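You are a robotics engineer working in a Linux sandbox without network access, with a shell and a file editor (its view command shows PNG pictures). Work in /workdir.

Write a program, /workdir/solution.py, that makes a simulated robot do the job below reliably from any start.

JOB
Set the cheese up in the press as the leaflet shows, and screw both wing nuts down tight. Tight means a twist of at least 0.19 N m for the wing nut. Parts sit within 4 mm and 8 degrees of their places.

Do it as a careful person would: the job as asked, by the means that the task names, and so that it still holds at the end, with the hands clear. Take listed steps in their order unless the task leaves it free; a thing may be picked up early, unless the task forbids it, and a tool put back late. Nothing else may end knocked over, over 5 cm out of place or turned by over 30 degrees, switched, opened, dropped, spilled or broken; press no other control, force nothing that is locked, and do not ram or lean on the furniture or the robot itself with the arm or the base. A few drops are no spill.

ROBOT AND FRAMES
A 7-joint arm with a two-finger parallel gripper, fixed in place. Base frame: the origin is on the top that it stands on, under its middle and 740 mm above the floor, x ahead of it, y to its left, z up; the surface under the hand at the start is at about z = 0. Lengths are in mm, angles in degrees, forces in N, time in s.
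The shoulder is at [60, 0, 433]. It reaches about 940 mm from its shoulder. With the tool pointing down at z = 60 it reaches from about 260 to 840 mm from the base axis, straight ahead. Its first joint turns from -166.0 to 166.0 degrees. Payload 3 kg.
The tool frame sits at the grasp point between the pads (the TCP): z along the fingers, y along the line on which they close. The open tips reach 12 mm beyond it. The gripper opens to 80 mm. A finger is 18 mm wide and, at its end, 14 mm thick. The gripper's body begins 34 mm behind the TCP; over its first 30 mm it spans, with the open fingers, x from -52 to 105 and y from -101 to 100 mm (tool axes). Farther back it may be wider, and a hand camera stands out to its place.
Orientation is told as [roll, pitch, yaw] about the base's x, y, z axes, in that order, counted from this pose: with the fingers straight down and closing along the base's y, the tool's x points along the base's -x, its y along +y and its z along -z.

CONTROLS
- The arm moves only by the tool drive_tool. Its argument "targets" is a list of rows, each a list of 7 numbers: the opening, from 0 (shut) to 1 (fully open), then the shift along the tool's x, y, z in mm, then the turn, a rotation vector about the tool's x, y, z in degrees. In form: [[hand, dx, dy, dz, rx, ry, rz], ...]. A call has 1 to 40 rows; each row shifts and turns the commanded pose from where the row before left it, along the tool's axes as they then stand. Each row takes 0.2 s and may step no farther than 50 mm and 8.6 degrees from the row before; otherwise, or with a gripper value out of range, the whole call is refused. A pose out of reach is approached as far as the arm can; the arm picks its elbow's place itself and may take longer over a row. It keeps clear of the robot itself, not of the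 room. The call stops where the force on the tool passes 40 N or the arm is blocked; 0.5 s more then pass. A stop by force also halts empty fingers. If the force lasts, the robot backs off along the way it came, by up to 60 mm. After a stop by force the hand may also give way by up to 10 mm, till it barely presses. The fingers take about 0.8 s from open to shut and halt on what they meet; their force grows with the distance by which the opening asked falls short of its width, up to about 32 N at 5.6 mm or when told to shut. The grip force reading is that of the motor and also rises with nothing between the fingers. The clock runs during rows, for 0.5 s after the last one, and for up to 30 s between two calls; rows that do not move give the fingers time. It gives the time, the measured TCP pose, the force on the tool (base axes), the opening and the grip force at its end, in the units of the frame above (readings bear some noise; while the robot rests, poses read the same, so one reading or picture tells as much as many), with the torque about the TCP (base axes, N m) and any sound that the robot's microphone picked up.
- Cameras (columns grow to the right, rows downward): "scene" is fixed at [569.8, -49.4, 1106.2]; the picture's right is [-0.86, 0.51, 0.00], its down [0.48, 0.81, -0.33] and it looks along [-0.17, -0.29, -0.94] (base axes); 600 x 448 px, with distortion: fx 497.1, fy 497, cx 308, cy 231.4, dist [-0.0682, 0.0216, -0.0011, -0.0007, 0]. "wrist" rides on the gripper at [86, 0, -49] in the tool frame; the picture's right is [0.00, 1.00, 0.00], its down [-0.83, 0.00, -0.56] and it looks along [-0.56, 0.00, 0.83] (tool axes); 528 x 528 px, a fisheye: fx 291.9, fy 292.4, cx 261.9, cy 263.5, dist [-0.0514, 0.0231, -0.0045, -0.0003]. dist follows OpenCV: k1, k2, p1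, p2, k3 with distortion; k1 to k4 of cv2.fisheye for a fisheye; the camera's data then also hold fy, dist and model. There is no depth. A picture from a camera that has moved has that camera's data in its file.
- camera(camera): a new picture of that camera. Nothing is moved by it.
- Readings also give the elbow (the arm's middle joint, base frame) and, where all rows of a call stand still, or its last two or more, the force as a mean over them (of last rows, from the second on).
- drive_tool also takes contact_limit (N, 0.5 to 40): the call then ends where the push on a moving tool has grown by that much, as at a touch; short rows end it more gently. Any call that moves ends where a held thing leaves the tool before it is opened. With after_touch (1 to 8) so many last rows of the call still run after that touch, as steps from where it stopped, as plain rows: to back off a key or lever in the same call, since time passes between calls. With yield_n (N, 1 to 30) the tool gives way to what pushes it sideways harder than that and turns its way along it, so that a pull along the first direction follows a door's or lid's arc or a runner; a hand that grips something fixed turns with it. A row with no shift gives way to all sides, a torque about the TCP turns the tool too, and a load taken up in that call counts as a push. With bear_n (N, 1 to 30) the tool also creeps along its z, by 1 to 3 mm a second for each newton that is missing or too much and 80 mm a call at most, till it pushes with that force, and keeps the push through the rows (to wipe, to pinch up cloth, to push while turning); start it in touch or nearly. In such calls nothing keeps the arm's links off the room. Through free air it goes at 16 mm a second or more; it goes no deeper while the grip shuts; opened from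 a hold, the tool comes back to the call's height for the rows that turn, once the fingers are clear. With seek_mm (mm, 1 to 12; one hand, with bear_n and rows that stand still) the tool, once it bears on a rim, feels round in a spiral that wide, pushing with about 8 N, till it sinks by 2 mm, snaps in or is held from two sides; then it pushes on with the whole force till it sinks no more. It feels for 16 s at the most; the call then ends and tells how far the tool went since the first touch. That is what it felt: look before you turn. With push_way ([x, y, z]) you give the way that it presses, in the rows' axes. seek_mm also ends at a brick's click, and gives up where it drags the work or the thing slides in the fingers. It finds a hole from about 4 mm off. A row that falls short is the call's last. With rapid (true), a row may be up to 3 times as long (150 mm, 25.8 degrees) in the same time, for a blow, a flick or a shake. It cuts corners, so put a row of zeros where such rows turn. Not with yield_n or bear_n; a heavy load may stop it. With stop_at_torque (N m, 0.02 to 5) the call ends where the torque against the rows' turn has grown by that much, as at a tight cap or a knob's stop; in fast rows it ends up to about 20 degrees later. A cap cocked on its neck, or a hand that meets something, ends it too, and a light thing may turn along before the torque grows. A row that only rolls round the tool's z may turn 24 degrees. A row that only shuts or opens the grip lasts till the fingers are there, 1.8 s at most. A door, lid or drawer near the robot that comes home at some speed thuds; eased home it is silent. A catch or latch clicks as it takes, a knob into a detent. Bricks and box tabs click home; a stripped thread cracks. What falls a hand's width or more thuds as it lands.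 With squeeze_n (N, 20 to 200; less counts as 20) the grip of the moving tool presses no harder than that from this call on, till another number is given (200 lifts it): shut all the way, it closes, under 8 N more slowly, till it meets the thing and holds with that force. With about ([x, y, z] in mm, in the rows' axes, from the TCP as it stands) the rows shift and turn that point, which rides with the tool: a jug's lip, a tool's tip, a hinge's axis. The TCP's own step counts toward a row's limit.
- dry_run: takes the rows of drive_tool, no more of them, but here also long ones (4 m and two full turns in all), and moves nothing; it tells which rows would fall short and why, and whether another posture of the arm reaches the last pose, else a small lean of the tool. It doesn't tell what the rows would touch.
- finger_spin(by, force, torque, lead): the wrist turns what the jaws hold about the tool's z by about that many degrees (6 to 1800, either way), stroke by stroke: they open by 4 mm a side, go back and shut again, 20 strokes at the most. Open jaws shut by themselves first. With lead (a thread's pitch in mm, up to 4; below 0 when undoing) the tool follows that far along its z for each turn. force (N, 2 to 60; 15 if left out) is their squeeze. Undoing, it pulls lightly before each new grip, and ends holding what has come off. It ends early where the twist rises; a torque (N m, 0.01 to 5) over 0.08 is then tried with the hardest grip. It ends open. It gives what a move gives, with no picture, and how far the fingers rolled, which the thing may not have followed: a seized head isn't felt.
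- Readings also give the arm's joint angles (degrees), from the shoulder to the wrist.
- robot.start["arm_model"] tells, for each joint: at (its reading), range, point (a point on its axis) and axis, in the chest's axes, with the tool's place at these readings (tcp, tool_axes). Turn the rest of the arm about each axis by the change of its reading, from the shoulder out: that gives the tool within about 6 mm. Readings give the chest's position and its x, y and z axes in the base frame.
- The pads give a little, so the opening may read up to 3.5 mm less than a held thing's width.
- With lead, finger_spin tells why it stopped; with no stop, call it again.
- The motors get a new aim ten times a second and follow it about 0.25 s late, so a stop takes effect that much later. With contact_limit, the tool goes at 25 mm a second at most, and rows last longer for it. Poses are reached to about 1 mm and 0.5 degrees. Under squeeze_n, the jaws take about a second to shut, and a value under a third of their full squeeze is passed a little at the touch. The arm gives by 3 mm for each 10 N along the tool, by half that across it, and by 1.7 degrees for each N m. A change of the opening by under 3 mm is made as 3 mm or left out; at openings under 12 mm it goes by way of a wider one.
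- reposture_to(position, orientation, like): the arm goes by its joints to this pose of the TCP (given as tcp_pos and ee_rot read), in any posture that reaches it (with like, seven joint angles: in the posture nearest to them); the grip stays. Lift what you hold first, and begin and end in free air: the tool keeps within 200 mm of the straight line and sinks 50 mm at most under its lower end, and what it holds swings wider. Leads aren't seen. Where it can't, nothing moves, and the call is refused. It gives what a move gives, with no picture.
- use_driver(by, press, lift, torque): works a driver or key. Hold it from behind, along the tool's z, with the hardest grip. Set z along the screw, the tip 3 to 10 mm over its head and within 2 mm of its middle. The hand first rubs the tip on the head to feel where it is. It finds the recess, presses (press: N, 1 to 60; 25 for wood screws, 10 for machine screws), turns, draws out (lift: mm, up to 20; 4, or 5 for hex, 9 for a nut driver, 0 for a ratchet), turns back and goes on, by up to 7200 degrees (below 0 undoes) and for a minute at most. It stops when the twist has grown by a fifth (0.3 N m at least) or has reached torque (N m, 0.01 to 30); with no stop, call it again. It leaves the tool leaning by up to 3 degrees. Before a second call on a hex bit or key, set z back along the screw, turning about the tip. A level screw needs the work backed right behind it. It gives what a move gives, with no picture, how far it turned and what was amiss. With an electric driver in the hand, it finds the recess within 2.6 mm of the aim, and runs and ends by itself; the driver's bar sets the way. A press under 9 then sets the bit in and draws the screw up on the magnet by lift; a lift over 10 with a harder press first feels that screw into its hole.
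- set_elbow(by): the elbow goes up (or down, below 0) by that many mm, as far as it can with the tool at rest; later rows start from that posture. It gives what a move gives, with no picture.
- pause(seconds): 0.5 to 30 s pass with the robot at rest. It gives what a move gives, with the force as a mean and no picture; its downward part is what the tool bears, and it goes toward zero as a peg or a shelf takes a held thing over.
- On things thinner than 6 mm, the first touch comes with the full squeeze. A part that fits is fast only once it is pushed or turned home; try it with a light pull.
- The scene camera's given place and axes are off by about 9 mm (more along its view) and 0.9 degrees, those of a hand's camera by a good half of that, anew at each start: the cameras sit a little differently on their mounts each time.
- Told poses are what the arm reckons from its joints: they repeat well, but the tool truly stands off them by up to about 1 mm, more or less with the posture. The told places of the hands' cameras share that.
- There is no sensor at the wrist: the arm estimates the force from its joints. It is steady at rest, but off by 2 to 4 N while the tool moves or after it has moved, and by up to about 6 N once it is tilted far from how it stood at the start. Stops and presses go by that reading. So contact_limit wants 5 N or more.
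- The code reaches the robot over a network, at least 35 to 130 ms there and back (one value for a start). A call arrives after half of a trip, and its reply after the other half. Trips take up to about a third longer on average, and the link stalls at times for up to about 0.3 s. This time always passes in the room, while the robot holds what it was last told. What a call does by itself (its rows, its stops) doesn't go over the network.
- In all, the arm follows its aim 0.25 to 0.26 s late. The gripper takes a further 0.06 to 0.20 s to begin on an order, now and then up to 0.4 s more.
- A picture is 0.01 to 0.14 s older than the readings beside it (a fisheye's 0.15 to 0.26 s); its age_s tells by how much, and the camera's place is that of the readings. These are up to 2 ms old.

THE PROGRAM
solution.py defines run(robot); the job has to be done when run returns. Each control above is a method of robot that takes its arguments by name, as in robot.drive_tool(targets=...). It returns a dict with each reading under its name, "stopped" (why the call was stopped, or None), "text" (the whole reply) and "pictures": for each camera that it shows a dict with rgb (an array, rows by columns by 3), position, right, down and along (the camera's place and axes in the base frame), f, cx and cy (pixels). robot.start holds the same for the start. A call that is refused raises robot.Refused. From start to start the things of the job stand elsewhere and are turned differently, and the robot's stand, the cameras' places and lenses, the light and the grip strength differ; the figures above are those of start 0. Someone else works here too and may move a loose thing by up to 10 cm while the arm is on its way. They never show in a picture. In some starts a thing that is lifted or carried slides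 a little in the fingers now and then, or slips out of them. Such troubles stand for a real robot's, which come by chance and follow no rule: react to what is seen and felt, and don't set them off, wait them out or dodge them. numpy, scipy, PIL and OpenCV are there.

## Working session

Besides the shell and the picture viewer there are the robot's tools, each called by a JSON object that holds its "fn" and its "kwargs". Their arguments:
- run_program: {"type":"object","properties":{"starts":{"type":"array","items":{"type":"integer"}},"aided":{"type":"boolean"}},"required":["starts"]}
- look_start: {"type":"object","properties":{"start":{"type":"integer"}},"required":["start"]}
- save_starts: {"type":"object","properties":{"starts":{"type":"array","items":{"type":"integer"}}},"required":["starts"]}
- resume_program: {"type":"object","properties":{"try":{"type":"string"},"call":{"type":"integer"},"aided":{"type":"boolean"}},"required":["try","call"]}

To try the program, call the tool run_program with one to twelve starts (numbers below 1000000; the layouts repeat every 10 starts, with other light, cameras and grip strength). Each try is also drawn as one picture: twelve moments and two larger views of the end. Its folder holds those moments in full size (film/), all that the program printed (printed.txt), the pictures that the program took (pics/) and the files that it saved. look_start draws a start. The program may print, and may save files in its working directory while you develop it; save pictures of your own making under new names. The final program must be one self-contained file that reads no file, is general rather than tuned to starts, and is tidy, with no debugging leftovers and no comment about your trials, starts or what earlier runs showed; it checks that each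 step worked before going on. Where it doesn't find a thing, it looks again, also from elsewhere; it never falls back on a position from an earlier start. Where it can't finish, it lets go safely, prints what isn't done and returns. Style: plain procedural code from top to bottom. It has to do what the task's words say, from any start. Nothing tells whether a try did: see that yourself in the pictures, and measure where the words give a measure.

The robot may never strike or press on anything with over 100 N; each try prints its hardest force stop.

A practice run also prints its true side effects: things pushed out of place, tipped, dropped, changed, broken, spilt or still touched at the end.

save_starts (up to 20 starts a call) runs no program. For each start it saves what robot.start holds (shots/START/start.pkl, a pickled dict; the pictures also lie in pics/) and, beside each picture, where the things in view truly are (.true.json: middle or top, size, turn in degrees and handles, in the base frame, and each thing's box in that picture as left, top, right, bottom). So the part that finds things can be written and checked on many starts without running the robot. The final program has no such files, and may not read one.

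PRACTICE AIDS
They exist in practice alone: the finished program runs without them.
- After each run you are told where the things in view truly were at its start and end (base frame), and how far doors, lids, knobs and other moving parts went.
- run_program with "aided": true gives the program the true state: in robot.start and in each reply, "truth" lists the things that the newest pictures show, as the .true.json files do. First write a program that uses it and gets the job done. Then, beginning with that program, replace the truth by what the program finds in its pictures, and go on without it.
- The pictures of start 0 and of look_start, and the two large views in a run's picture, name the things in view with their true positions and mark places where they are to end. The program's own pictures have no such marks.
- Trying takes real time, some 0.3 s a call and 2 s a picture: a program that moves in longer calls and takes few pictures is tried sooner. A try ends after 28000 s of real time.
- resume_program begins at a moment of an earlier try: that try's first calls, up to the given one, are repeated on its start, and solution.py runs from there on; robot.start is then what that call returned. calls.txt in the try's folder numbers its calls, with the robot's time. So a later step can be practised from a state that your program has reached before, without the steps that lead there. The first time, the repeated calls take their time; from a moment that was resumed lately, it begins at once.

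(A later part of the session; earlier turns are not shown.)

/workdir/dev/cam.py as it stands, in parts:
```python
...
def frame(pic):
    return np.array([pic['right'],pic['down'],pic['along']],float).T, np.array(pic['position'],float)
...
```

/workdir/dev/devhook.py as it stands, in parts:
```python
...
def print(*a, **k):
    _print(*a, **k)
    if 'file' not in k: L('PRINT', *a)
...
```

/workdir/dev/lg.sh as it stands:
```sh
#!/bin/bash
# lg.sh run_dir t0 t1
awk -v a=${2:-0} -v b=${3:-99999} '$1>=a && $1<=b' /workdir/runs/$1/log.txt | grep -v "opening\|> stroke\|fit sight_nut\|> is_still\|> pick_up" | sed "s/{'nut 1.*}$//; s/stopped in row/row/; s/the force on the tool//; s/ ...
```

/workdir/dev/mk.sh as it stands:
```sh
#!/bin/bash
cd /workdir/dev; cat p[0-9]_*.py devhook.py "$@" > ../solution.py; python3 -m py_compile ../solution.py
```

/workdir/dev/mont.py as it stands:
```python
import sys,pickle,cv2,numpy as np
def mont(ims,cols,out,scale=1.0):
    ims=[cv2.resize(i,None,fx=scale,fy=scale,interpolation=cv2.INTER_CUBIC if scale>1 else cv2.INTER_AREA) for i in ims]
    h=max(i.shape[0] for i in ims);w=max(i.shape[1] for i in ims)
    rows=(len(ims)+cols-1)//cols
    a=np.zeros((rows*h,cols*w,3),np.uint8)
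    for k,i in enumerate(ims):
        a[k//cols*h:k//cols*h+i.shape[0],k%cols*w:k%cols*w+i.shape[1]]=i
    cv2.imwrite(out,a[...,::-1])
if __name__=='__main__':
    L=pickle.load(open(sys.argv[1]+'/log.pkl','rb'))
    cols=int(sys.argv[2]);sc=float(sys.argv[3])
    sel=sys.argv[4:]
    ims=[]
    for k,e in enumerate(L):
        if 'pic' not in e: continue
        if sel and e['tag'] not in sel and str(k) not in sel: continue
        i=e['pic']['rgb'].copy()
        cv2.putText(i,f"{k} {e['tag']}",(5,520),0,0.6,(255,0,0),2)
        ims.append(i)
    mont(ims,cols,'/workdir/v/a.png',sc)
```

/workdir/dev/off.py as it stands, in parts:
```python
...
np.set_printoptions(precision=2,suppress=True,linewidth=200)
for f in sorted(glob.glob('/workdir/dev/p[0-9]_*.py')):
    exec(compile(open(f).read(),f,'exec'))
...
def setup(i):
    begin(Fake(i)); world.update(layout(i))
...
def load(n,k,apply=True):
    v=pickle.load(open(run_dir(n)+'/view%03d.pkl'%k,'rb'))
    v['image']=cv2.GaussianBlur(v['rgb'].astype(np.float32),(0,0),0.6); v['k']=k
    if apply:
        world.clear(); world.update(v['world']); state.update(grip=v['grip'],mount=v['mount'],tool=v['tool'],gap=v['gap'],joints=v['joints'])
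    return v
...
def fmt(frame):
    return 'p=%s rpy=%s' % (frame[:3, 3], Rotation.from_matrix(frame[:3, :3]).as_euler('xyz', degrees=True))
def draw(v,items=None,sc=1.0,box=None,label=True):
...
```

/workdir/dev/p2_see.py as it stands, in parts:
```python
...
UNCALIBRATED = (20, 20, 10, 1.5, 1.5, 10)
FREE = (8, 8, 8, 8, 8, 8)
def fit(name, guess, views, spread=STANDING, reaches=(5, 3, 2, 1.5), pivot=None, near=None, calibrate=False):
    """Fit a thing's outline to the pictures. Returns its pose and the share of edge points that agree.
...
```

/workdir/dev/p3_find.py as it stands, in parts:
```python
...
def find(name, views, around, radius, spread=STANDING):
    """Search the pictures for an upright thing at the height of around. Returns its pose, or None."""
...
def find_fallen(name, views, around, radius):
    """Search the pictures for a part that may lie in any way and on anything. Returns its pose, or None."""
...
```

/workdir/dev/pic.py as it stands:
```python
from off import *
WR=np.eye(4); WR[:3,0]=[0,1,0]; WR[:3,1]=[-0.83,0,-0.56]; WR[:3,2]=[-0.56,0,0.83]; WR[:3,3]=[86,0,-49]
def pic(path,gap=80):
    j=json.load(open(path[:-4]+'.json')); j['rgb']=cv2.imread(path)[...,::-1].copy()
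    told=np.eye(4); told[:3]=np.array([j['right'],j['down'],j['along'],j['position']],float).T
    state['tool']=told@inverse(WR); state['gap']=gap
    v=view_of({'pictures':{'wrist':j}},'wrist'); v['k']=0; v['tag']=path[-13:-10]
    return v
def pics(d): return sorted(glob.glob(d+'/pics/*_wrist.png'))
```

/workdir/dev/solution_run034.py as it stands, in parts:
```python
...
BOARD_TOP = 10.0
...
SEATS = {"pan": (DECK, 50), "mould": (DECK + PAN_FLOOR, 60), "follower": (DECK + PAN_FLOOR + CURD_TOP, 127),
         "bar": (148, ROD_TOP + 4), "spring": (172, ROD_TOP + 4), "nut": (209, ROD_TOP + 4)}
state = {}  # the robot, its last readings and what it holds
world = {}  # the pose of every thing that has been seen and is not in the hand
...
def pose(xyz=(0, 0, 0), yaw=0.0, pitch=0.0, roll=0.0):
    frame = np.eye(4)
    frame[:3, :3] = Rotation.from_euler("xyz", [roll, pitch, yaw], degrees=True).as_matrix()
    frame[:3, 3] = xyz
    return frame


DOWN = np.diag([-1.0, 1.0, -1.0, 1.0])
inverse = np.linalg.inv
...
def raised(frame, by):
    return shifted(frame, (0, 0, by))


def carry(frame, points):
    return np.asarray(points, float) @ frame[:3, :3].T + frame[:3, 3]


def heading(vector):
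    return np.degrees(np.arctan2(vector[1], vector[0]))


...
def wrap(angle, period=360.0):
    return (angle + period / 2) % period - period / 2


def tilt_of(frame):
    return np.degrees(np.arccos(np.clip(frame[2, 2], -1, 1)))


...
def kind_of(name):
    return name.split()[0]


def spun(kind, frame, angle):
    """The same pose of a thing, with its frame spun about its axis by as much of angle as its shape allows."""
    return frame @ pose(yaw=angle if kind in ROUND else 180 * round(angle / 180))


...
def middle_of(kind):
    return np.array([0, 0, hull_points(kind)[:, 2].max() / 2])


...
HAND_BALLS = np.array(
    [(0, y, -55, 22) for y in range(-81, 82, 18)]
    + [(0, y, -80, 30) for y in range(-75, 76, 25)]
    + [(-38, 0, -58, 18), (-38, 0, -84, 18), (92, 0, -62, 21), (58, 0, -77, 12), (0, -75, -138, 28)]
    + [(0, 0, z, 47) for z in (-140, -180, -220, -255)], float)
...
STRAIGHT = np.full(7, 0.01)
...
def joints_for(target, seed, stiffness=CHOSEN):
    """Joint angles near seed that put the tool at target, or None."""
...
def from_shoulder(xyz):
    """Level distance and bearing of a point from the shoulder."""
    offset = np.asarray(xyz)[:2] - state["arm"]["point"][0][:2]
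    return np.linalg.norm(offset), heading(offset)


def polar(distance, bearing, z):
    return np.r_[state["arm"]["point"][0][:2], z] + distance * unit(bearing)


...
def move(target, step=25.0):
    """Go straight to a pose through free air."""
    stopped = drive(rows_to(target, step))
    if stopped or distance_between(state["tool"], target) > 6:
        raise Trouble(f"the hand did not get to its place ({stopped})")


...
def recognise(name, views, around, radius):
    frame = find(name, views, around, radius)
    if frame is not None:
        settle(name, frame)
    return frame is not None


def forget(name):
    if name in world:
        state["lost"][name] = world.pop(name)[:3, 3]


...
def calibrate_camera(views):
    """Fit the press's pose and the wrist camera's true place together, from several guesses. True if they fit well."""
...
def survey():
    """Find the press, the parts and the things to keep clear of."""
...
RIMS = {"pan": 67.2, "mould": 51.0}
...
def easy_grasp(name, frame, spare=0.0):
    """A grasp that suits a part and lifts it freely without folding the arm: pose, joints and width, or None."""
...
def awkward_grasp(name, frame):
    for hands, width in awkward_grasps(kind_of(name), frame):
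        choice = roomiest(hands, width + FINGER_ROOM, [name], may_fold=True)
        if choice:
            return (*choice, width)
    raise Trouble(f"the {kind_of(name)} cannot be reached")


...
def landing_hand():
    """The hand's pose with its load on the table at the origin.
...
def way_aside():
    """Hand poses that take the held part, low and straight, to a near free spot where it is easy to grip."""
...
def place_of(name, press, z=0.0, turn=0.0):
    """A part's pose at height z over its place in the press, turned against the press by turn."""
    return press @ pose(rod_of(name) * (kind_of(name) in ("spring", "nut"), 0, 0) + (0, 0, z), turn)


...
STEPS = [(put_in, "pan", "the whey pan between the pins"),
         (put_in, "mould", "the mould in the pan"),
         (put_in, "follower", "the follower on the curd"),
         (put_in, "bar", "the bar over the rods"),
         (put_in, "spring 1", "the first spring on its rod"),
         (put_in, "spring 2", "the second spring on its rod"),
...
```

```bash
cd /workdir/dev; cat > t47.py <<'E'
from pic import *
d='/workdir/runs/034_start107'
P=sorted(pics(d),key=lambda p:int(p.split('/')[-1].split('_')[0]))
print([p.split('/')[-1][:4] for p in P[:32]])
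world.clear(); world['stand']=pose()
v0=pic(P[1]); V=[pic(p) for p in P[2:6]]
f=find('press',[v0],polar(450,-20,0),400,UNCALIBRATED); print(fmt(f))
world["press"] = spun("press", f, wrap(from_shoulder(f[:3, 3])[1] - heading(f[:3, 0])))
print(calibrate_camera(V),fmt(world['press']),fmt(state['mount']))
for name in ("mould", "follower", "pan", "bar", "board", "leaflet"):
    print(name,recognise(name, V, world["press"][:3, 3], 600), fmt(world[name]) if name in world else '')
for name in ("cheese 1", "cheese 2"): print(name,recognise(name, V, world["bar"][:3, 3], 400))
B=[pic(p) for p in P[6:9]]
recognise('board',B,world['board'][:3,3],250)
for name in ("spring 1", "spring 2", "nut 1", "nut 2"): print(name,recognise(name, B, raised(world["board"], BOARD_TOP)[:3, 3], 90))
table=cv2.convexHull(np.float32([frame[:2, 3] for frame in world.values()]))
bar0=world.pop('bar')
for n in ('pan','mould','follower'): world[n]=place_of(n,world['press'],SEATS[n][0])
pickle.dump(dict(world=dict(world),mount=state['mount'],table=table,lost={'bar':np.array([260.,-230,100])}),open('w107.pkl','wb'))
W=[pic(d+'/pics/%d_wrist.png'%k,58) for k in (243,247,250)]
t=time.time(); f=find_fallen('bar',W,np.array([260.,-230,0]),180); print(time.time()-t, None if f is None else fmt(f))
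if f is not None:
    print('middle',carry(f,middle_of('bar')), 'share',fit('bar',f,W,FREE,pivot=f@pose(middle_of('bar')))[1])
    mont([draw(v,{'bar':f}) for v in W],3,'/workdir/v/a.png')
E
python3 t47.py
```

```text
['000_', '006_', '009_', '013_', '018_', '021_', '026_', '030_', '033_', '042_', '049_', '060_', '072_', '078_', '085_', '096_', '108_', '115_', '131_', '135_', '139_', '143_', '148_', '152_', '155_', '159_', '174_', '181_', '192_', '203_', '209_', '216_']
p=[539.64 -77.82   0.  ] rpy=[0.   0.   1.48]
True p=[540.84 -78.32   0.  ] rpy=[0.   0.   1.56] p=[-0.94  3.42 -4.98] rpy=[-0.18  0.05 -0.  ]
mould True p=[685.11 130.34   0.  ] rpy=[0. 0. 0.]
follower True p=[901.87 140.52   0.  ] rpy=[0. 0. 0.]
pan True p=[812.95 -92.66   0.  ] rpy=[0. 0. 0.]
bar True p=[ 247.76 -170.89    0.  ] rpy=[0.   0.   2.07]
board True p=[347.76 126.08   0.  ] rpy=[ 0.    0.   -0.62]
leaflet True p=[ 813.59 -320.06    0.  ] rpy=[   0.      0.   -179.73]
cheese 1 True
cheese 2 True
spring 1 True
spring 2 True
nut 1 True
nut 2 True
14.378728151321411 p=[ 253.18 -224.85   23.09] rpy=[ 90.81  -0.08 178.04]
middle [ 253.59 -212.86   22.92] share 0.9688644688644689
```

View /workdir/v/a.png

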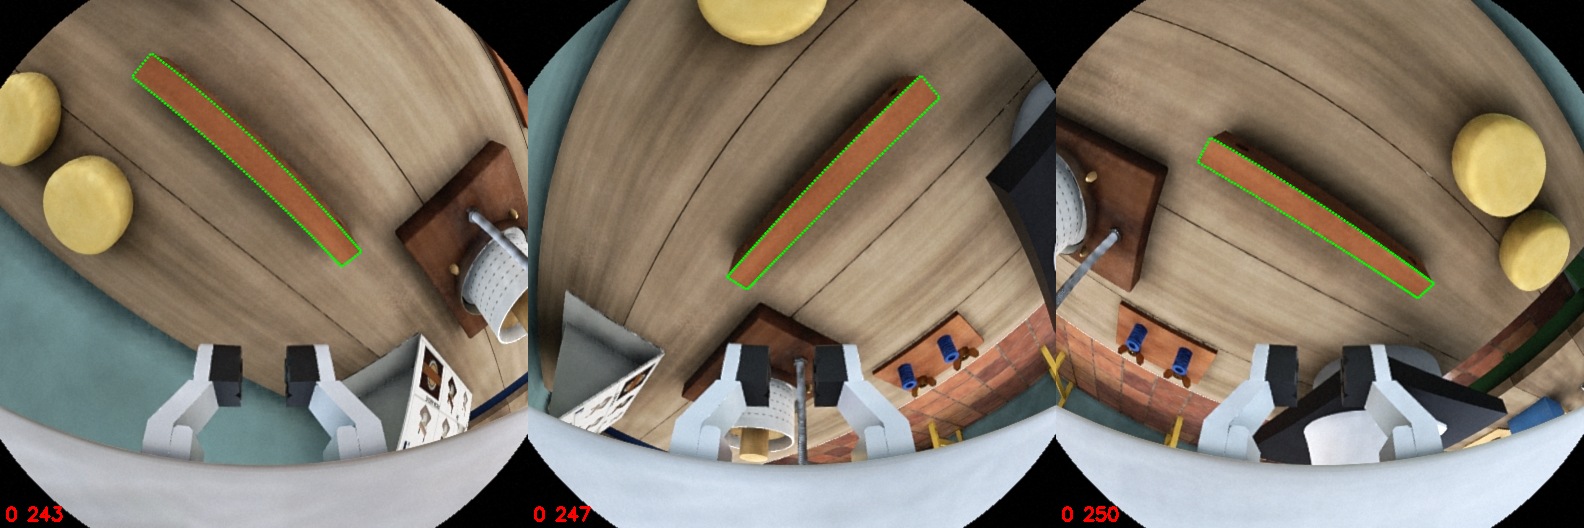

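```bash
cd /workdir/dev
cat > ed.py <<'E'
import glob
def S(a,b):
    r=[f for f in sorted(glob.glob('/workdir/dev/p[0-9]_*.py')) if a in open(f).read()]; assert len(r)==1,(a,r)
    s=open(r[0]).read(); assert s.count(a)==1,(a,s.count(a)); open(r[0],'w').write(s.replace(a,b))
E
python3 - <<'E'
from ed import S
S('''        return hands, width
    if kind in RIMS:
''','''        return hands, width
    if kind == "bar" and tilt_of(frame) > 55:
        frame, height, width = frame @ pose(middle_of(kind), roll=-np.copysign(90, frame[2, 1])), 15, 24
    if kind in RIMS:
''')
S('''        if tilt_of(load) < 46 and (carry(hand, HAND_BALLS[:, :3])[:, 2] - HAND_BALLS[:, 3]).min() > 3:
''','''        rights_itself = tilt_of(load) < (54 if name == "bar" else 46)
        if rights_itself and (carry(hand, HAND_BALLS[:, :3])[:, 2] - HAND_BALLS[:, 3]).min() > 3:
''')
S('''        forget(name)
    move(raised(state["tool"], 90), 15)
''','''        forget(name)
    if name == "bar":
        move(state["tool"] @ pose((0, 0, -25)), 3)
    move(raised(state["tool"], 90), 15)
''')
E
cat > t48.py <<'E'
from pic import *
w=pickle.load(open('w107.pkl','rb'))
setup(7); world.clear(); world.update(w['world']); state['table']=w['table']
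f=pose((253.18,-224.85,23.09),178.04,-0.08,90.81)
for f in (f, f@pose((0,0,24),roll=180)):
    state['grip']=None
    world['bar']=f
    e=easy_grasp('bar',f); print(e and (fmt(e[0]@DOWN),e[1],e[2]))
    hand,q,width=e or awkward_grasp('bar',f)
    state['joints']=joints_for(hand,q,STRAIGHT); state['tool']=hand; state['gap']=24
    off=inverse(hand)@world.pop('bar'); state['grip']=('bar',spun('bar',off,heading(off[1])-90))
    L=landing_hand(); print('landing',fmt(L@DOWN),tilt_of(L@state['grip'][1]),(carry(L, HAND_BALLS[:, :3])[:, 2] - HAND_BALLS[:, 3]).min())
    t=time.time()
    try:
        for h in way_aside(): print(fmt(h@DOWN))
    except Trouble as tr: print(tr)
    print(time.time()-t)
E
python3 t48.py
```

```text
('p=[ 291.6  -213.95   37.87] rpy=[  0.81  -0.08 178.04]', array([ -42.49,   13.94,   -5.67,  167.35,  -23.03,   -1.9 , -203.  ]), 24)
landing p=[37.97 -1.67 35.2 ] rpy=[-39.84  -0.02 178.08] 50.16393695659319 3.5460517709369768
p=[ 291.6  -213.95   55.87] rpy=[  0.81  -0.08 178.04]
p=[ 291.15 -226.52   54.99] rpy=[-39.84  -0.02 178.08]
p=[ 291.15 -226.52   35.2 ] rpy=[-39.84  -0.02 178.08]
2.2358436584472656
('p=[ 291.6  -213.95   37.87] rpy=[  0.81  -0.08 178.04]', array([ -42.49,   13.94,   -5.67,  167.35,  -23.03,   -1.9 , -203.  ]), 24)
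landing p=[38.   -0.93 35.2 ] rpy=[ 39.84  -0.02 178.01] 50.16393688604867 3.545722763746852
p=[ 291.6  -213.95   55.87] rpy=[  0.81  -0.08 178.04]
p=[ 322.   -201.79   54.99] rpy=[ 39.84  -0.02 178.01]
p=[ 322.   -201.79   35.2 ] rpy=[ 39.84  -0.02 178.01]
2.534815549850464
```

```bash
cd /workdir/dev
python3 - <<'E'
import pickle,numpy as np
w=pickle.load(open('w107.pkl','rb'))
s="\n\ndef survey():\n    w = _pk.load(open('/workdir/dev/w107.pkl','rb'))\n    world.update(w['world']); state.update(mount=w['mount'], table=w['table'], lost=w['lost'])\nSTEPS[:] = STEPS[3:4]\n"
open('res107.py','w').write(s)
E
./mk.sh res107.py
```

```text
(no output)
```

{"fn": "resume_program", "kwargs": {"try": "034_start107", "call": 206}}

```text
start 107: the program ran to its end; ended at 447 s after 68 calls; force stops 0; side effects: none; picture: runs/035_start107/film.png
truly, at the start (base frame, mm): press base middle [541.0, -78.0, 110.0], turned -178.0 degrees; whey pan middle [813.0, -90.0, 10.0], turned 159.0 degrees; cheese mould middle [683.0, 132.0, 43.0], turned -170.0 degrees; wooden follower middle [899.0, 144.0, 30.0], turned 180.0 degrees; press bar middle [249.0, -173.0, 12.0], turned -177.0 degrees; press spring middle [387.0, 94.0, 28.0], turned -180.0 degrees; press spring middle [307.0, 94.0, 28.0], turned -180.0 degrees; wing nut middle [392.0, 159.0, 24.0], turned -180.0 degrees; wing nut middle [302.0, 159.0, 24.0], turned -180.0 degrees; peg board middle [347.0, 124.0, 10.0], turned -180.0 degrees
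truly, at the end (base frame, mm): press base middle [541.0, -78.0, 110.0], turned -178.0 degrees; whey pan middle [543.0, -78.0, 42.0], turned 155.0 degrees; cheese mould middle [541.0, -79.0, 78.0], turned -170.0 degrees; wooden follower middle [542.0, -79.0, 118.0], turned 166.0 degrees; press bar middle [541.0, -77.0, 160.0], turned 2.0 degrees; press spring middle [387.0, 94.0, 28.0], turned -180.0 degrees; press spring middle [307.0, 94.0, 28.0], turned -180.0 degrees; wing nut middle [392.0, 159.0, 24.0], turned -180.0 degrees; wing nut middle [302.0, 159.0, 24.0], turned -180.0 degrees; peg board middle [347.0, 124.0, 10.0], turned -180.0 degrees
The cheese is set up in the press and both wing nuts are tight.
```

```bash
cd /workdir/dev; ./lg.sh 035_start107 0 9999 210
```

```text
 312.9 > grip bar 
 312.9 > search_for bar 
 318.6 travelled: p=[266.5, -237.9, 210.1] rot=[-0.1, 0.1, -49.0] F=[0.4, 0.6, 0.8] gap=16.0 q=[-46, -9, -4, 171, -2, 18, 1] 
 319.7 look 0 look_round p=[ 266.6 -237.9 210.1] rpy=[ -0.1 0.1 -48.9] gap 16.0
 322.6 travelled: p=[266.7, -238.0, 209.8] rot=[0.2, 0.0, 35.9] F=[0.7, -0.3, -0.3] gap=16.0 q=[-48, -9, -1, 171, 0, 18, -85] 
 323.6 look 1 look_round p=[ 266.7 -238. 209.8] rpy=[ 0.2 0. 35.8] gap 16.0
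 326.5 travelled: p=[266.7, -238.0, 209.7] rot=[0.0, 0.0, 121.0] F=[0.8, -0.1, -0.1] gap=16.0 q=[-46, -9, -4, 171, -2, 18, -169] 
 327.5 look 2 look_round p=[ 266.7 -238. 209.7] rpy=[ 0. 0. 120.9] gap 16.0
 327.5 find_fallen bar 180 p=[ 253.1 -224.5 22.2] rpy=[ 89.5 0. 178.1] 0.97 0.97 0.97 0.97 0.85 0.86 0.97 0.97 0.97 0.91 0.97 0.69 0.8 0.79 0.79 0.74 0.72 0.71 0.71 0.8 0.69 
 343.6 travelled: p=[291.6, -215.3, 127.4] rot=[-0.4, 0.0, 178.0] F=[0.9, 0.3, -2.5] gap=16.0 q=[-50, 14, 0, 166, -26, 0, -202] 
 344.9 look 3 is_still_there p=[ 291.7 -215.2 127.3] rpy=[ -0.4 -0.1 178.1] gap 16.0
 344.9 fit_near is_still_there bar p=[ 252.6 -223.7 22.2] rpy=[ 89.5 0. 178. ] 0.96 change p=[ 0.5 -0. 0.8] rpy=[ 0. -0.1 -0. ] 
 350.2 drive feel_to 10 : p=[292.1, -212.8, 38.6] rot=[-0.5, 0.4, 178.1] F=[0.6, -0.2, -0.2] gap=47.0 q=[-34, 38, -16, 157, -38, -17, -188] 
 351.8 > set_aside 
 351.8 way_aside tight 0.60 lift 18 to p=[ 291.8 -226. 36.4] rpy=[-40.5 0.1 177.9] q [-127, 72, 51, 136, -55, 55, -203]
 362.7 > set_down 16.394048341969608 
 364.5 drive feel_to 6 : p=[291.9, -225.7, 40.2] rot=[-40.7, -0.5, 177.8] F=[0.2, 1.1, 0.5] gap=23.8 q=[-125, 69, 50, 136, -51, 53, -204] 
 370.0 > grip bar 
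 370.0 > search_for bar 
 379.0 travelled: p=[265.5, -238.6, 210.1] rot=[0.0, 0.1, -49.2] F=[0.7, 1.1, 0.8] gap=39.8 q=[-48, -9, -1, 171, -1, 18, 0] 
 380.1 look 4 look_round p=[ 265.6 -238.6 209.9] rpy=[ -0.1 0.1 -49.2] gap 39.8
 382.9 travelled: p=[265.6, -238.7, 209.7] rot=[0.2, -0.1, 35.7] F=[0.4, 0.1, -0.1] gap=39.8 q=[-49, -9, 0, 171, 0, 18, -85] 
 384.0 look 5 look_round p=[ 265.6 -238.7 209.7] rpy=[ 0.2 0. 35.6] gap 39.8
 386.8 travelled: p=[265.7, -238.7, 209.4] rot=[0.0, -0.1, 120.8] F=[1.2, 0.8, -1.0] gap=39.8 q=[-46, -9, -4, 171, -2, 18, -169] 
 387.9 look 6 look_round p=[ 265.7 -238.7 209.4] rpy=[ 0. -0.1 120.7] gap 39.8
 387.9 find_fallen bar 180 p=[ 254. -220.3 1.4] rpy=[ -0.7 -0. 177.8] 0.97 0.97 0.97 0.59 0.58 0.63 0.6 0.6 0.63 0.57 0.54 0.49 0.58 0.52 0.49 0.49 0.45 0.44 0.46 0.46 0.44 
 402.3 travelled: p=[291.8, -222.1, 109.2] rot=[0.1, 0.0, 177.9] F=[1.9, 0.0, -1.6] gap=39.8 q=[-45, 19, -6, 164, -26, -4, -202] 
 403.4 look 7 is_still_there p=[ 291.8 -222.1 109.1] rpy=[ 0.1 0.1 177.6] gap 39.8
 403.4 find bar 140 p=[ 253.4 -219.6 0. ] rpy=[ 0. 0. 177.7] 0.89 0.51 0.55 0.48 0.46 
 408.4 drive feel_to 10 : p=[292.3, -220.8, 18.8] rot=[-0.1, -0.1, 177.7] F=[1.5, 2.0, -1.6] gap=64.8 q=[-34, 42, -14, 154, -32, -18, -192] 
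 411.1 look 8 grip p=[ 292.4 -220.9 18.8] rpy=[ -0.1 0. 177.8] gap 41.8
 411.1 fit_near sits_in_hand bar p=[ 253.8 -219.2 1.8] rpy=[ 0. -0.3 177.6] 0.76 change p=[-0.3 -0.4 2. ] rpy=[ 0. -0.4 -0.2] 
 414.7 > aim bar 
 424.9 travelled: p=[547.5, -77.6, 272.2] rot=[0.2, 0.4, 2.2] F=[0.7, 1.5, -3.4] gap=41.8 q=[-8, 6, -2, 138, 0, 37, -12] 
 426.7 look 9 sight_way_in p=[547.2 -78.4 256.8] rpy=[-0.2 0.2 1.2] gap 41.8
 426.7 fit_near sits_in_hand bar p=[586.1 -78.4 239.5] rpy=[-0.1 0.1 0.8] 0.80 change p=[ 0.3 -0.6 -0.2] rpy=[-0. 0.2 -0.2] 
 426.7 fit_near sight_way_in press p=[541.1 -78.4 0. ] rpy=[0. 0. 1.6] 0.84 change p=[ 0.2 -0.1 0. ] rpy=[ 0. 0. -0.] 
 432.8 > lead_in bar 
 435.8 drive feel_to 12 : p=[501.8, -78.9, 228.4] rot=[-0.1, 0.3, 2.1] F=[1.3, 2.4, -0.9] gap=41.8 q=[-8, 6, -2, 147, 0, 27, -12] 
 441.0 drive feel_to 23 : p=[501.9, -79.0, 166.6] rot=[0.0, -0.2, 2.1] F=[1.7, 0.4, -0.3] gap=41.8 q=[-8, 16, -2, 146, 1, 17, -13] row 23: touch
 443.7 > check_seat bar 
 444.8 look 10 check_seat p=[502. -78.5 276.3] rpy=[ 0. -0.2 2.1] gap 57.8
 444.8 fit check_press press p=[540.9 -78.7 0. ] rpy=[0. 0. 1.5] 0.93 change p=[ 0. -0.4 0. ] rpy=[ 0. 0. -0.1] 
 444.8 fit_near check_seat bar p=[541.8 -78.1 149.4] rpy=[-0.1 0.2 1.7] 0.90 change p=[0.9 0.6 1.4] rpy=[-0.1 0.2 -0. ] 
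 446.9 PRINT The cheese is set up in the press and both wing nuts are tight.
```

View /workdir/runs/035_start107/film.png

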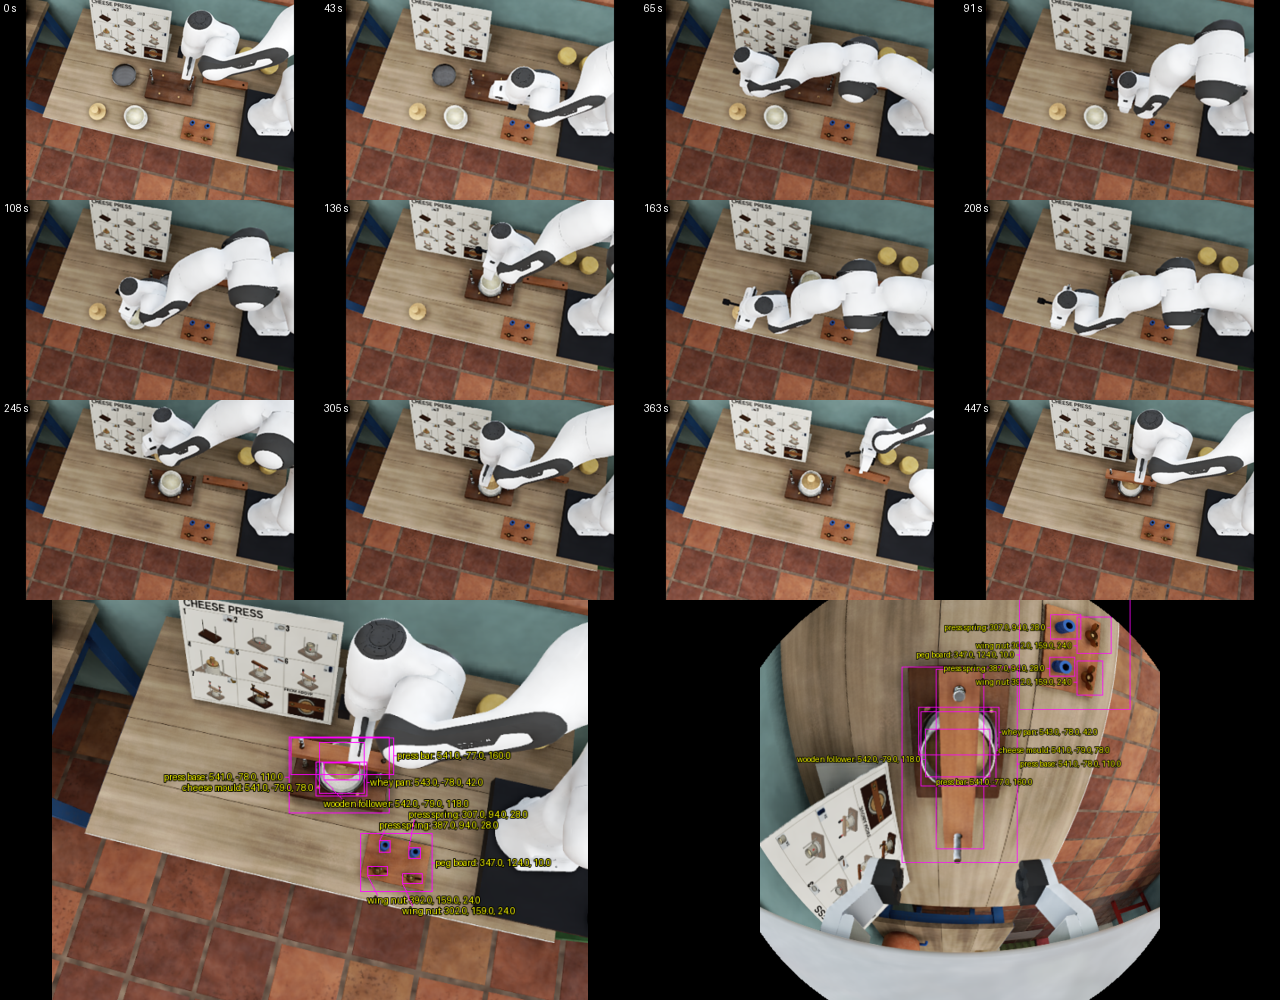

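```bash
cd /workdir/runs; for s in 115 117 108 111; do echo == $s; cat 034_start$s/printed.txt; tail -1 034_start$s/calls.txt; ls 034_start$s/pics/*_wrist.png | sed 's/.*\///; s/_wrist.png//' | sort -n | tr '\n' ' '; echo; done; ls 034_start115
```

```text
== 115
Mishap: the mould slipped out of the fingers.
Mishap: the spring slipped out of the fingers.
Mishap: the fingers met something above the spring.
Mishap: the fingers met something above the spring.
Mishap: the fingers met something above the spring.
Mishap: the fingers met something above the spring.
Mishap: the fingers met something above the spring.
The cheese is set up in the press and both wing nuts are tight.
792 1389.6 s drive_tool
000 005 008 012 017 021 026 030 034 044 052 063 075 079 086 097 101 106 109 114 118 121 125 131 139 151 164 170 174 178 181 186 201 208 217 228 237 244 255 267 278 298 301 305 309 313 316 319 326 341 344 348 351 356 359 362 369 383 387 391 394 398 401 404 411 425 429 433 436 440 443 446 453 467 470 475 478 482 485 488 495 509 512 516 520 524 527 530 536 554 560 571 582 588 594 602 612 616 622 629 650 668 675 683 700 777 783 853 
== 117
Mishap: the nut did not meet its rod.
The cheese is set up in the press and both wing nuts are tight.
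527 897.8 s drive_tool
000 004 008 011 016 020 025 029 033 042 049 060 072 077 084 095 106 113 118 121 125 130 147 154 165 176 183 189 201 213 218 225 235 247 251 257 267 277 281 287 296 319 322 326 330 336 341 344 348 352 358 367 384 390 399 417 495 501 578 
== 108
Mishap: the fingers met something above the bar.
The cheese is set up in the press and both wing nuts are tight.
583 952.8 s drive_tool
000 006 009 013 018 022 027 031 035 044 051 062 074 078 085 096 108 115 133 139 150 161 171 191 203 207 211 214 219 222 225 235 255 261 272 284 296 317 324 334 346 352 358 369 381 390 411 417 427 445 451 458 476 554 560 637 
== 111
Mishap: the arm was stopped on its way (the held thing left the tool; the commanded pose is now the measured one).
Mishap: the fingers did not close well on the nut.
The cheese is set up in the press and both wing nuts are tight.
626 1149.2 s drive_tool
000 006 009 013 018 022 027 031 035 044 051 063 075 080 087 097 108 114 131 138 148 156 168 188 195 204 217 227 248 254 264 276 281 287 295 306 316 335 342 350 368 374 385 388 392 396 400 403 406 411 423 426 431 434 438 441 444 451 466 469 472 478 495 502 510 528 606 612 682 
calls.txt
film
film.png
pics
printed.txt
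solution.py
```

View /workdir/runs/034_start115/film.png

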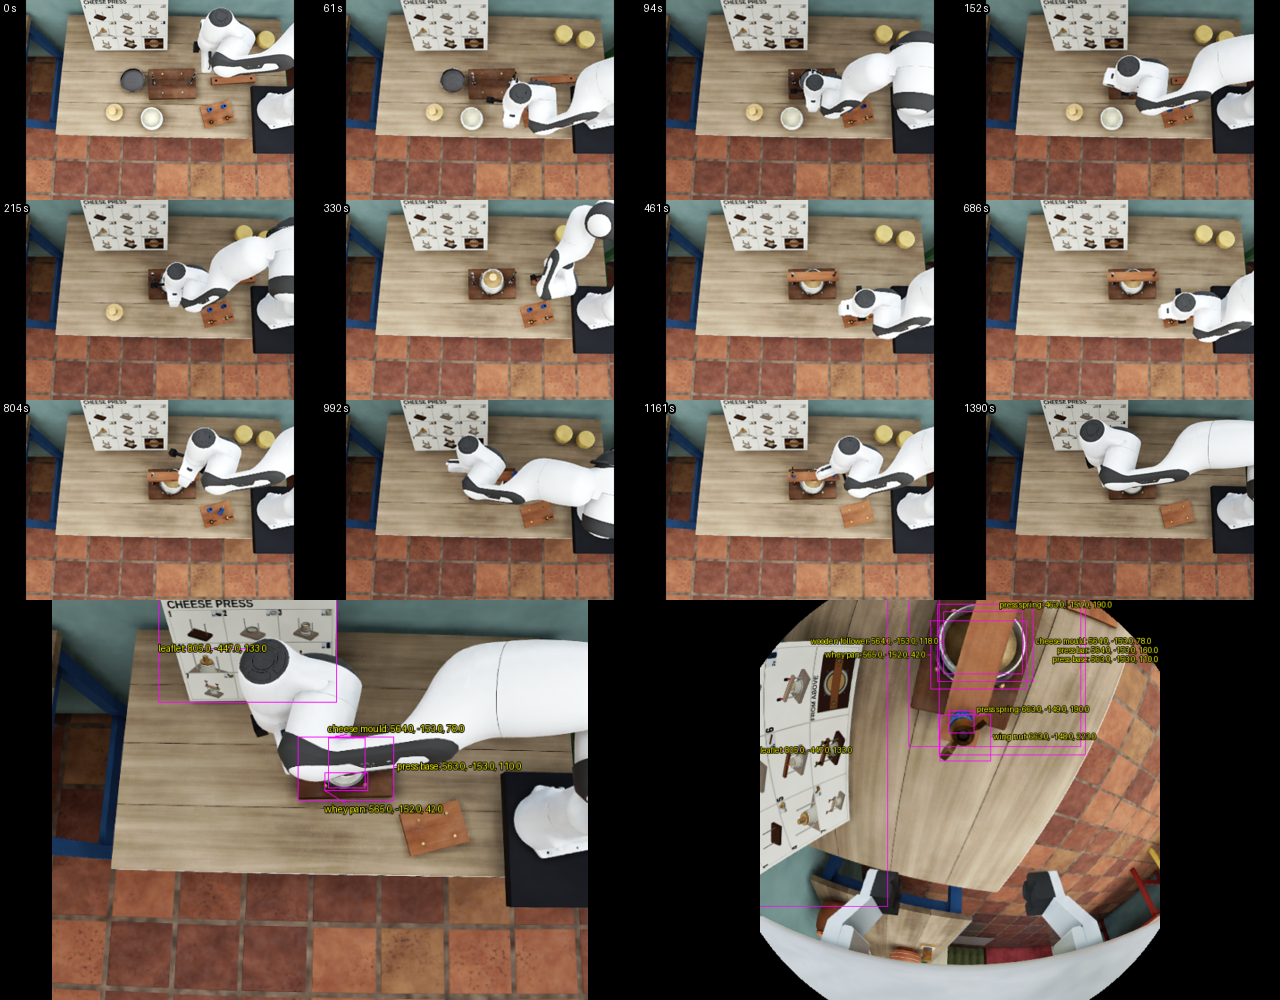

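```bash
cd /workdir/dev; python3 - <<'E'
import cv2
from mont import mont
ims=[]
for k in (278,313,326,369,411,453,495,536):
    i=cv2.imread('/workdir/runs/034_start115/pics/%03d_wrist.png'%k)[...,::-1].copy()
    i=i[40:440,64:464].copy()
    cv2.putText(i,str(k),(5,390),0,0.7,(255,0,0),2); ims.append(i)
mont(ims,4,'/workdir/v/a.png')
E
cat /workdir/runs/034_start115/pics/326_wrist.json | head -30 | tr -d '\n '; echo;  awk '$1>=275 && $1<=300' /workdir/runs/034_start115/calls.txt
```

```text
{"position":[362.8,126.1,112.5],"right":[0.891,-0.4538,0.0014],"down":[-0.2202,-0.4297,0.8758],"along":[-0.3969,-0.7806,-0.4827],"f":291.9,"cx":261.9,"cy":263.5,"fy":292.4,"dist":[-0.0514,0.0231,-0.0045,-0.0003],"model":"fisheye","age_s":0.22}
275 442.5 s camera
276 445.4 s reposture_to
277 446.5 s pause
278 446.6 s camera
279 461.4 s reposture_to
280 463.9 s reposture_to
281 466.5 s reposture_to
282 468.9 s reposture_to
283 470.0 s pause
284 470.1 s camera
285 471.8 s drive_tool
286 473.0 s drive_tool
287 475.5 s drive_tool
288 476.5 s drive_tool
289 477.7 s pause
290 480.7 s drive_tool
291 482.1 s reposture_to
292 483.6 s reposture_to
293 485.0 s reposture_to
294 486.4 s reposture_to
295 487.8 s reposture_to
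296 489.2 s reposture_to
297 490.4 s pause
298 490.5 s camera
299 493.2 s reposture_to
300 494.4 s pause
```

View /workdir/v/a.png

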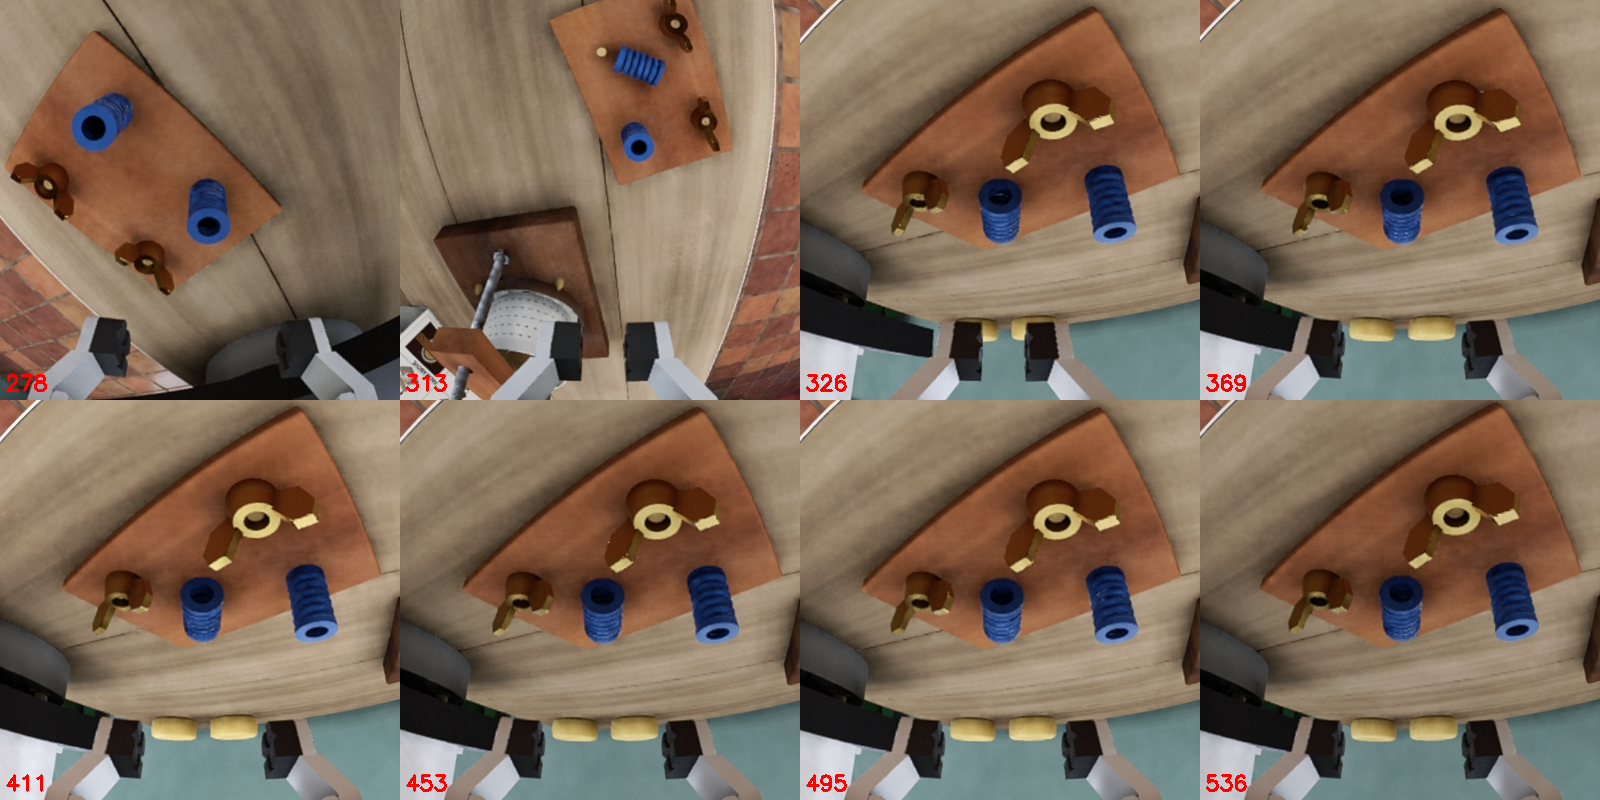

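```bash
cd /workdir/dev; cat > rebuild.py <<'E'
from pic import *
def rebuild(d,placed,lost):
    P=sorted(pics(d),key=lambda p:int(p.split('/')[-1].split('_')[0]))
    world.clear(); world['stand']=pose(); state['mount']=np.eye(4)
    v0=pic(P[1]); V=[pic(p) for p in P[2:6]]
    f=find('press',[v0],polar(450,-20,0),400,UNCALIBRATED)
    world["press"] = spun("press", f, wrap(from_shoulder(f[:3, 3])[1] - heading(f[:3, 0])))
    print(calibrate_camera(V),fmt(world['press']),fmt(state['mount']))
    for name in ("mould", "follower", "pan", "bar", "board", "leaflet"): recognise(name, V, world["press"][:3, 3], 600)
    for name in ("cheese 1", "cheese 2"): recognise(name, V, world["bar"][:3, 3], 400)
    B=[pic(p) for p in P[6:9]]
    recognise('board',B,world['board'][:3,3],250)
    for name in ("spring 1", "spring 2", "nut 1", "nut 2"): recognise(name, B, raised(world["board"], BOARD_TOP)[:3, 3], 90)
    table=cv2.convexHull(np.float32([frame[:2, 3] for frame in world.values()]))
    for n in placed: world[n]=place_of(n,world['press'],SEATS[kind_of(n)][0])
    L={n:world.pop(n)[:3,3] for n in lost}
    for n,f in world.items(): print(n,fmt(f))
    pickle.dump(dict(world=dict(world),mount=state['mount'],table=table,lost=L),open('/workdir/dev/w.pkl','wb'))
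E
python3 -c "
from rebuild import *
rebuild('/workdir/runs/034_start115',['pan','mould','follower','bar'],['spring 1'])"
cat > res.py <<'E'


def survey():
    w = _pk.load(open('/workdir/dev/w.pkl','rb'))
    world.update(w['world']); state.update(mount=w['mount'], table=w['table'], lost=w['lost'])
E
(cat res.py; echo "STEPS[:] = STEPS[4:5]; LIMIT[0] = 600") > h.py; ./mk.sh h.py; awk '$1>=255 && $1<=279' /workdir/runs/034_start115/calls.txt | tr '\n' ';'
```

```text
True p=[ 564.81 -151.41    0.  ] rpy=[0.   0.   1.57] p=[-1.06 -2.93 -4.51] rpy=[-0.04 -0.8   0.  ]
stand p=[0. 0. 0.] rpy=[0. 0. 0.]
press p=[ 564.81 -151.41    0.  ] rpy=[0.   0.   1.57]
mould p=[ 564.81 -151.41   36.  ] rpy=[0.   0.   1.57]
follower p=[ 564.81 -151.41   88.  ] rpy=[0.   0.   1.57]
pan p=[ 564.81 -151.41   32.  ] rpy=[0.   0.   1.57]
bar p=[ 564.81 -151.41  148.  ] rpy=[0.   0.   1.57]
board p=[314.92  11.89   0.  ] rpy=[ 0.    0.   13.95]
leaflet p=[ 799.33 -454.45    0.  ] rpy=[   0.      0.   -179.72]
cheese 1 p=[ 140.95 -456.5     0.  ] rpy=[0. 0. 0.]
cheese 2 p=[  16.36 -422.92    0.  ] rpy=[0. 0. 0.]
spring 2 p=[360.25  -7.69  10.  ] rpy=[0. 0. 0.]
nut 1 p=[349.26  56.68  10.  ] rpy=[ 0.    0.   13.27]
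nut 2 p=[262.03  34.45  10.  ] rpy=[ 0.    0.   11.76]
255 411.8 s reposture_to;256 414.0 s reposture_to;257 415.1 s pause;258 415.2 s camera;259 418.1 s reposture_to;260 419.2 s pause;261 419.4 s camera;262 422.3 s reposture_to;263 425.1 s reposture_to;264 426.2 s pause;265 426.4 s camera;266 429.3 s reposture_to;267 430.4 s pause;268 430.5 s camera;269 434.3 s reposture_to;270 437.1 s reposture_to;271 438.3 s pause;272 438.4 s camera;273 441.3 s reposture_to;274 442.4 s pause;275 442.5 s camera;276 445.4 s reposture_to;277 446.5 s pause;278 446.6 s camera;279 461.4 s reposture_to;
```

{"fn": "resume_program", "kwargs": {"try": "034_start115", "call": 267}}

```text
start 115: the program crashed; ended at 601 s after 84 calls; force stops 0; side effects: cp spring1 is still touched; picture: runs/036_start115/film.png
truly, at the start (base frame, mm): press base middle [563.0, -152.0, 110.0], turned -178.0 degrees; whey pan middle [784.0, -169.0, 10.0], turned 177.0 degrees; cheese mould middle [670.0, 44.0, 43.0], turned -177.0 degrees; wooden follower middle [876.0, 12.0, 30.0], turned 170.0 degrees; press bar middle [219.0, -184.0, 12.0], turned -175.0 degrees; press spring middle [359.0, -9.0, 28.0], turned -165.0 degrees; press spring middle [282.0, -30.0, 28.0], turned -165.0 degrees; wing nut middle [347.0, 55.0, 24.0], turned -165.0 degrees; wing nut middle [260.0, 32.0, 24.0], turned -165.0 degrees; peg board middle [313.0, 10.0, 10.0], turned -165.0 degrees
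truly, at the end (base frame, mm): press base middle [564.0, -152.0, 110.0], turned -178.0 degrees; whey pan middle [566.0, -152.0, 42.0], turned -169.0 degrees; cheese mould middle [564.0, -152.0, 78.0], turned -178.0 degrees; wooden follower middle [564.0, -153.0, 118.0], turned 172.0 degrees; press bar middle [565.0, -152.0, 160.0], turned 2.0 degrees; press spring middle [359.0, -9.0, 28.0], turned -165.0 degrees; press spring middle [481.0, -1.0, 196.0], turned -124.0 degrees; wing nut middle [347.0, 55.0, 24.0], turned -165.0 degrees; wing nut middle [259.0, 32.0, 24.0], turned -166.0 degrees; peg board middle [313.0, 10.0, 10.0], turned -165.0 degrees
Mishap: the fingers met something above the spring.
time limit
```

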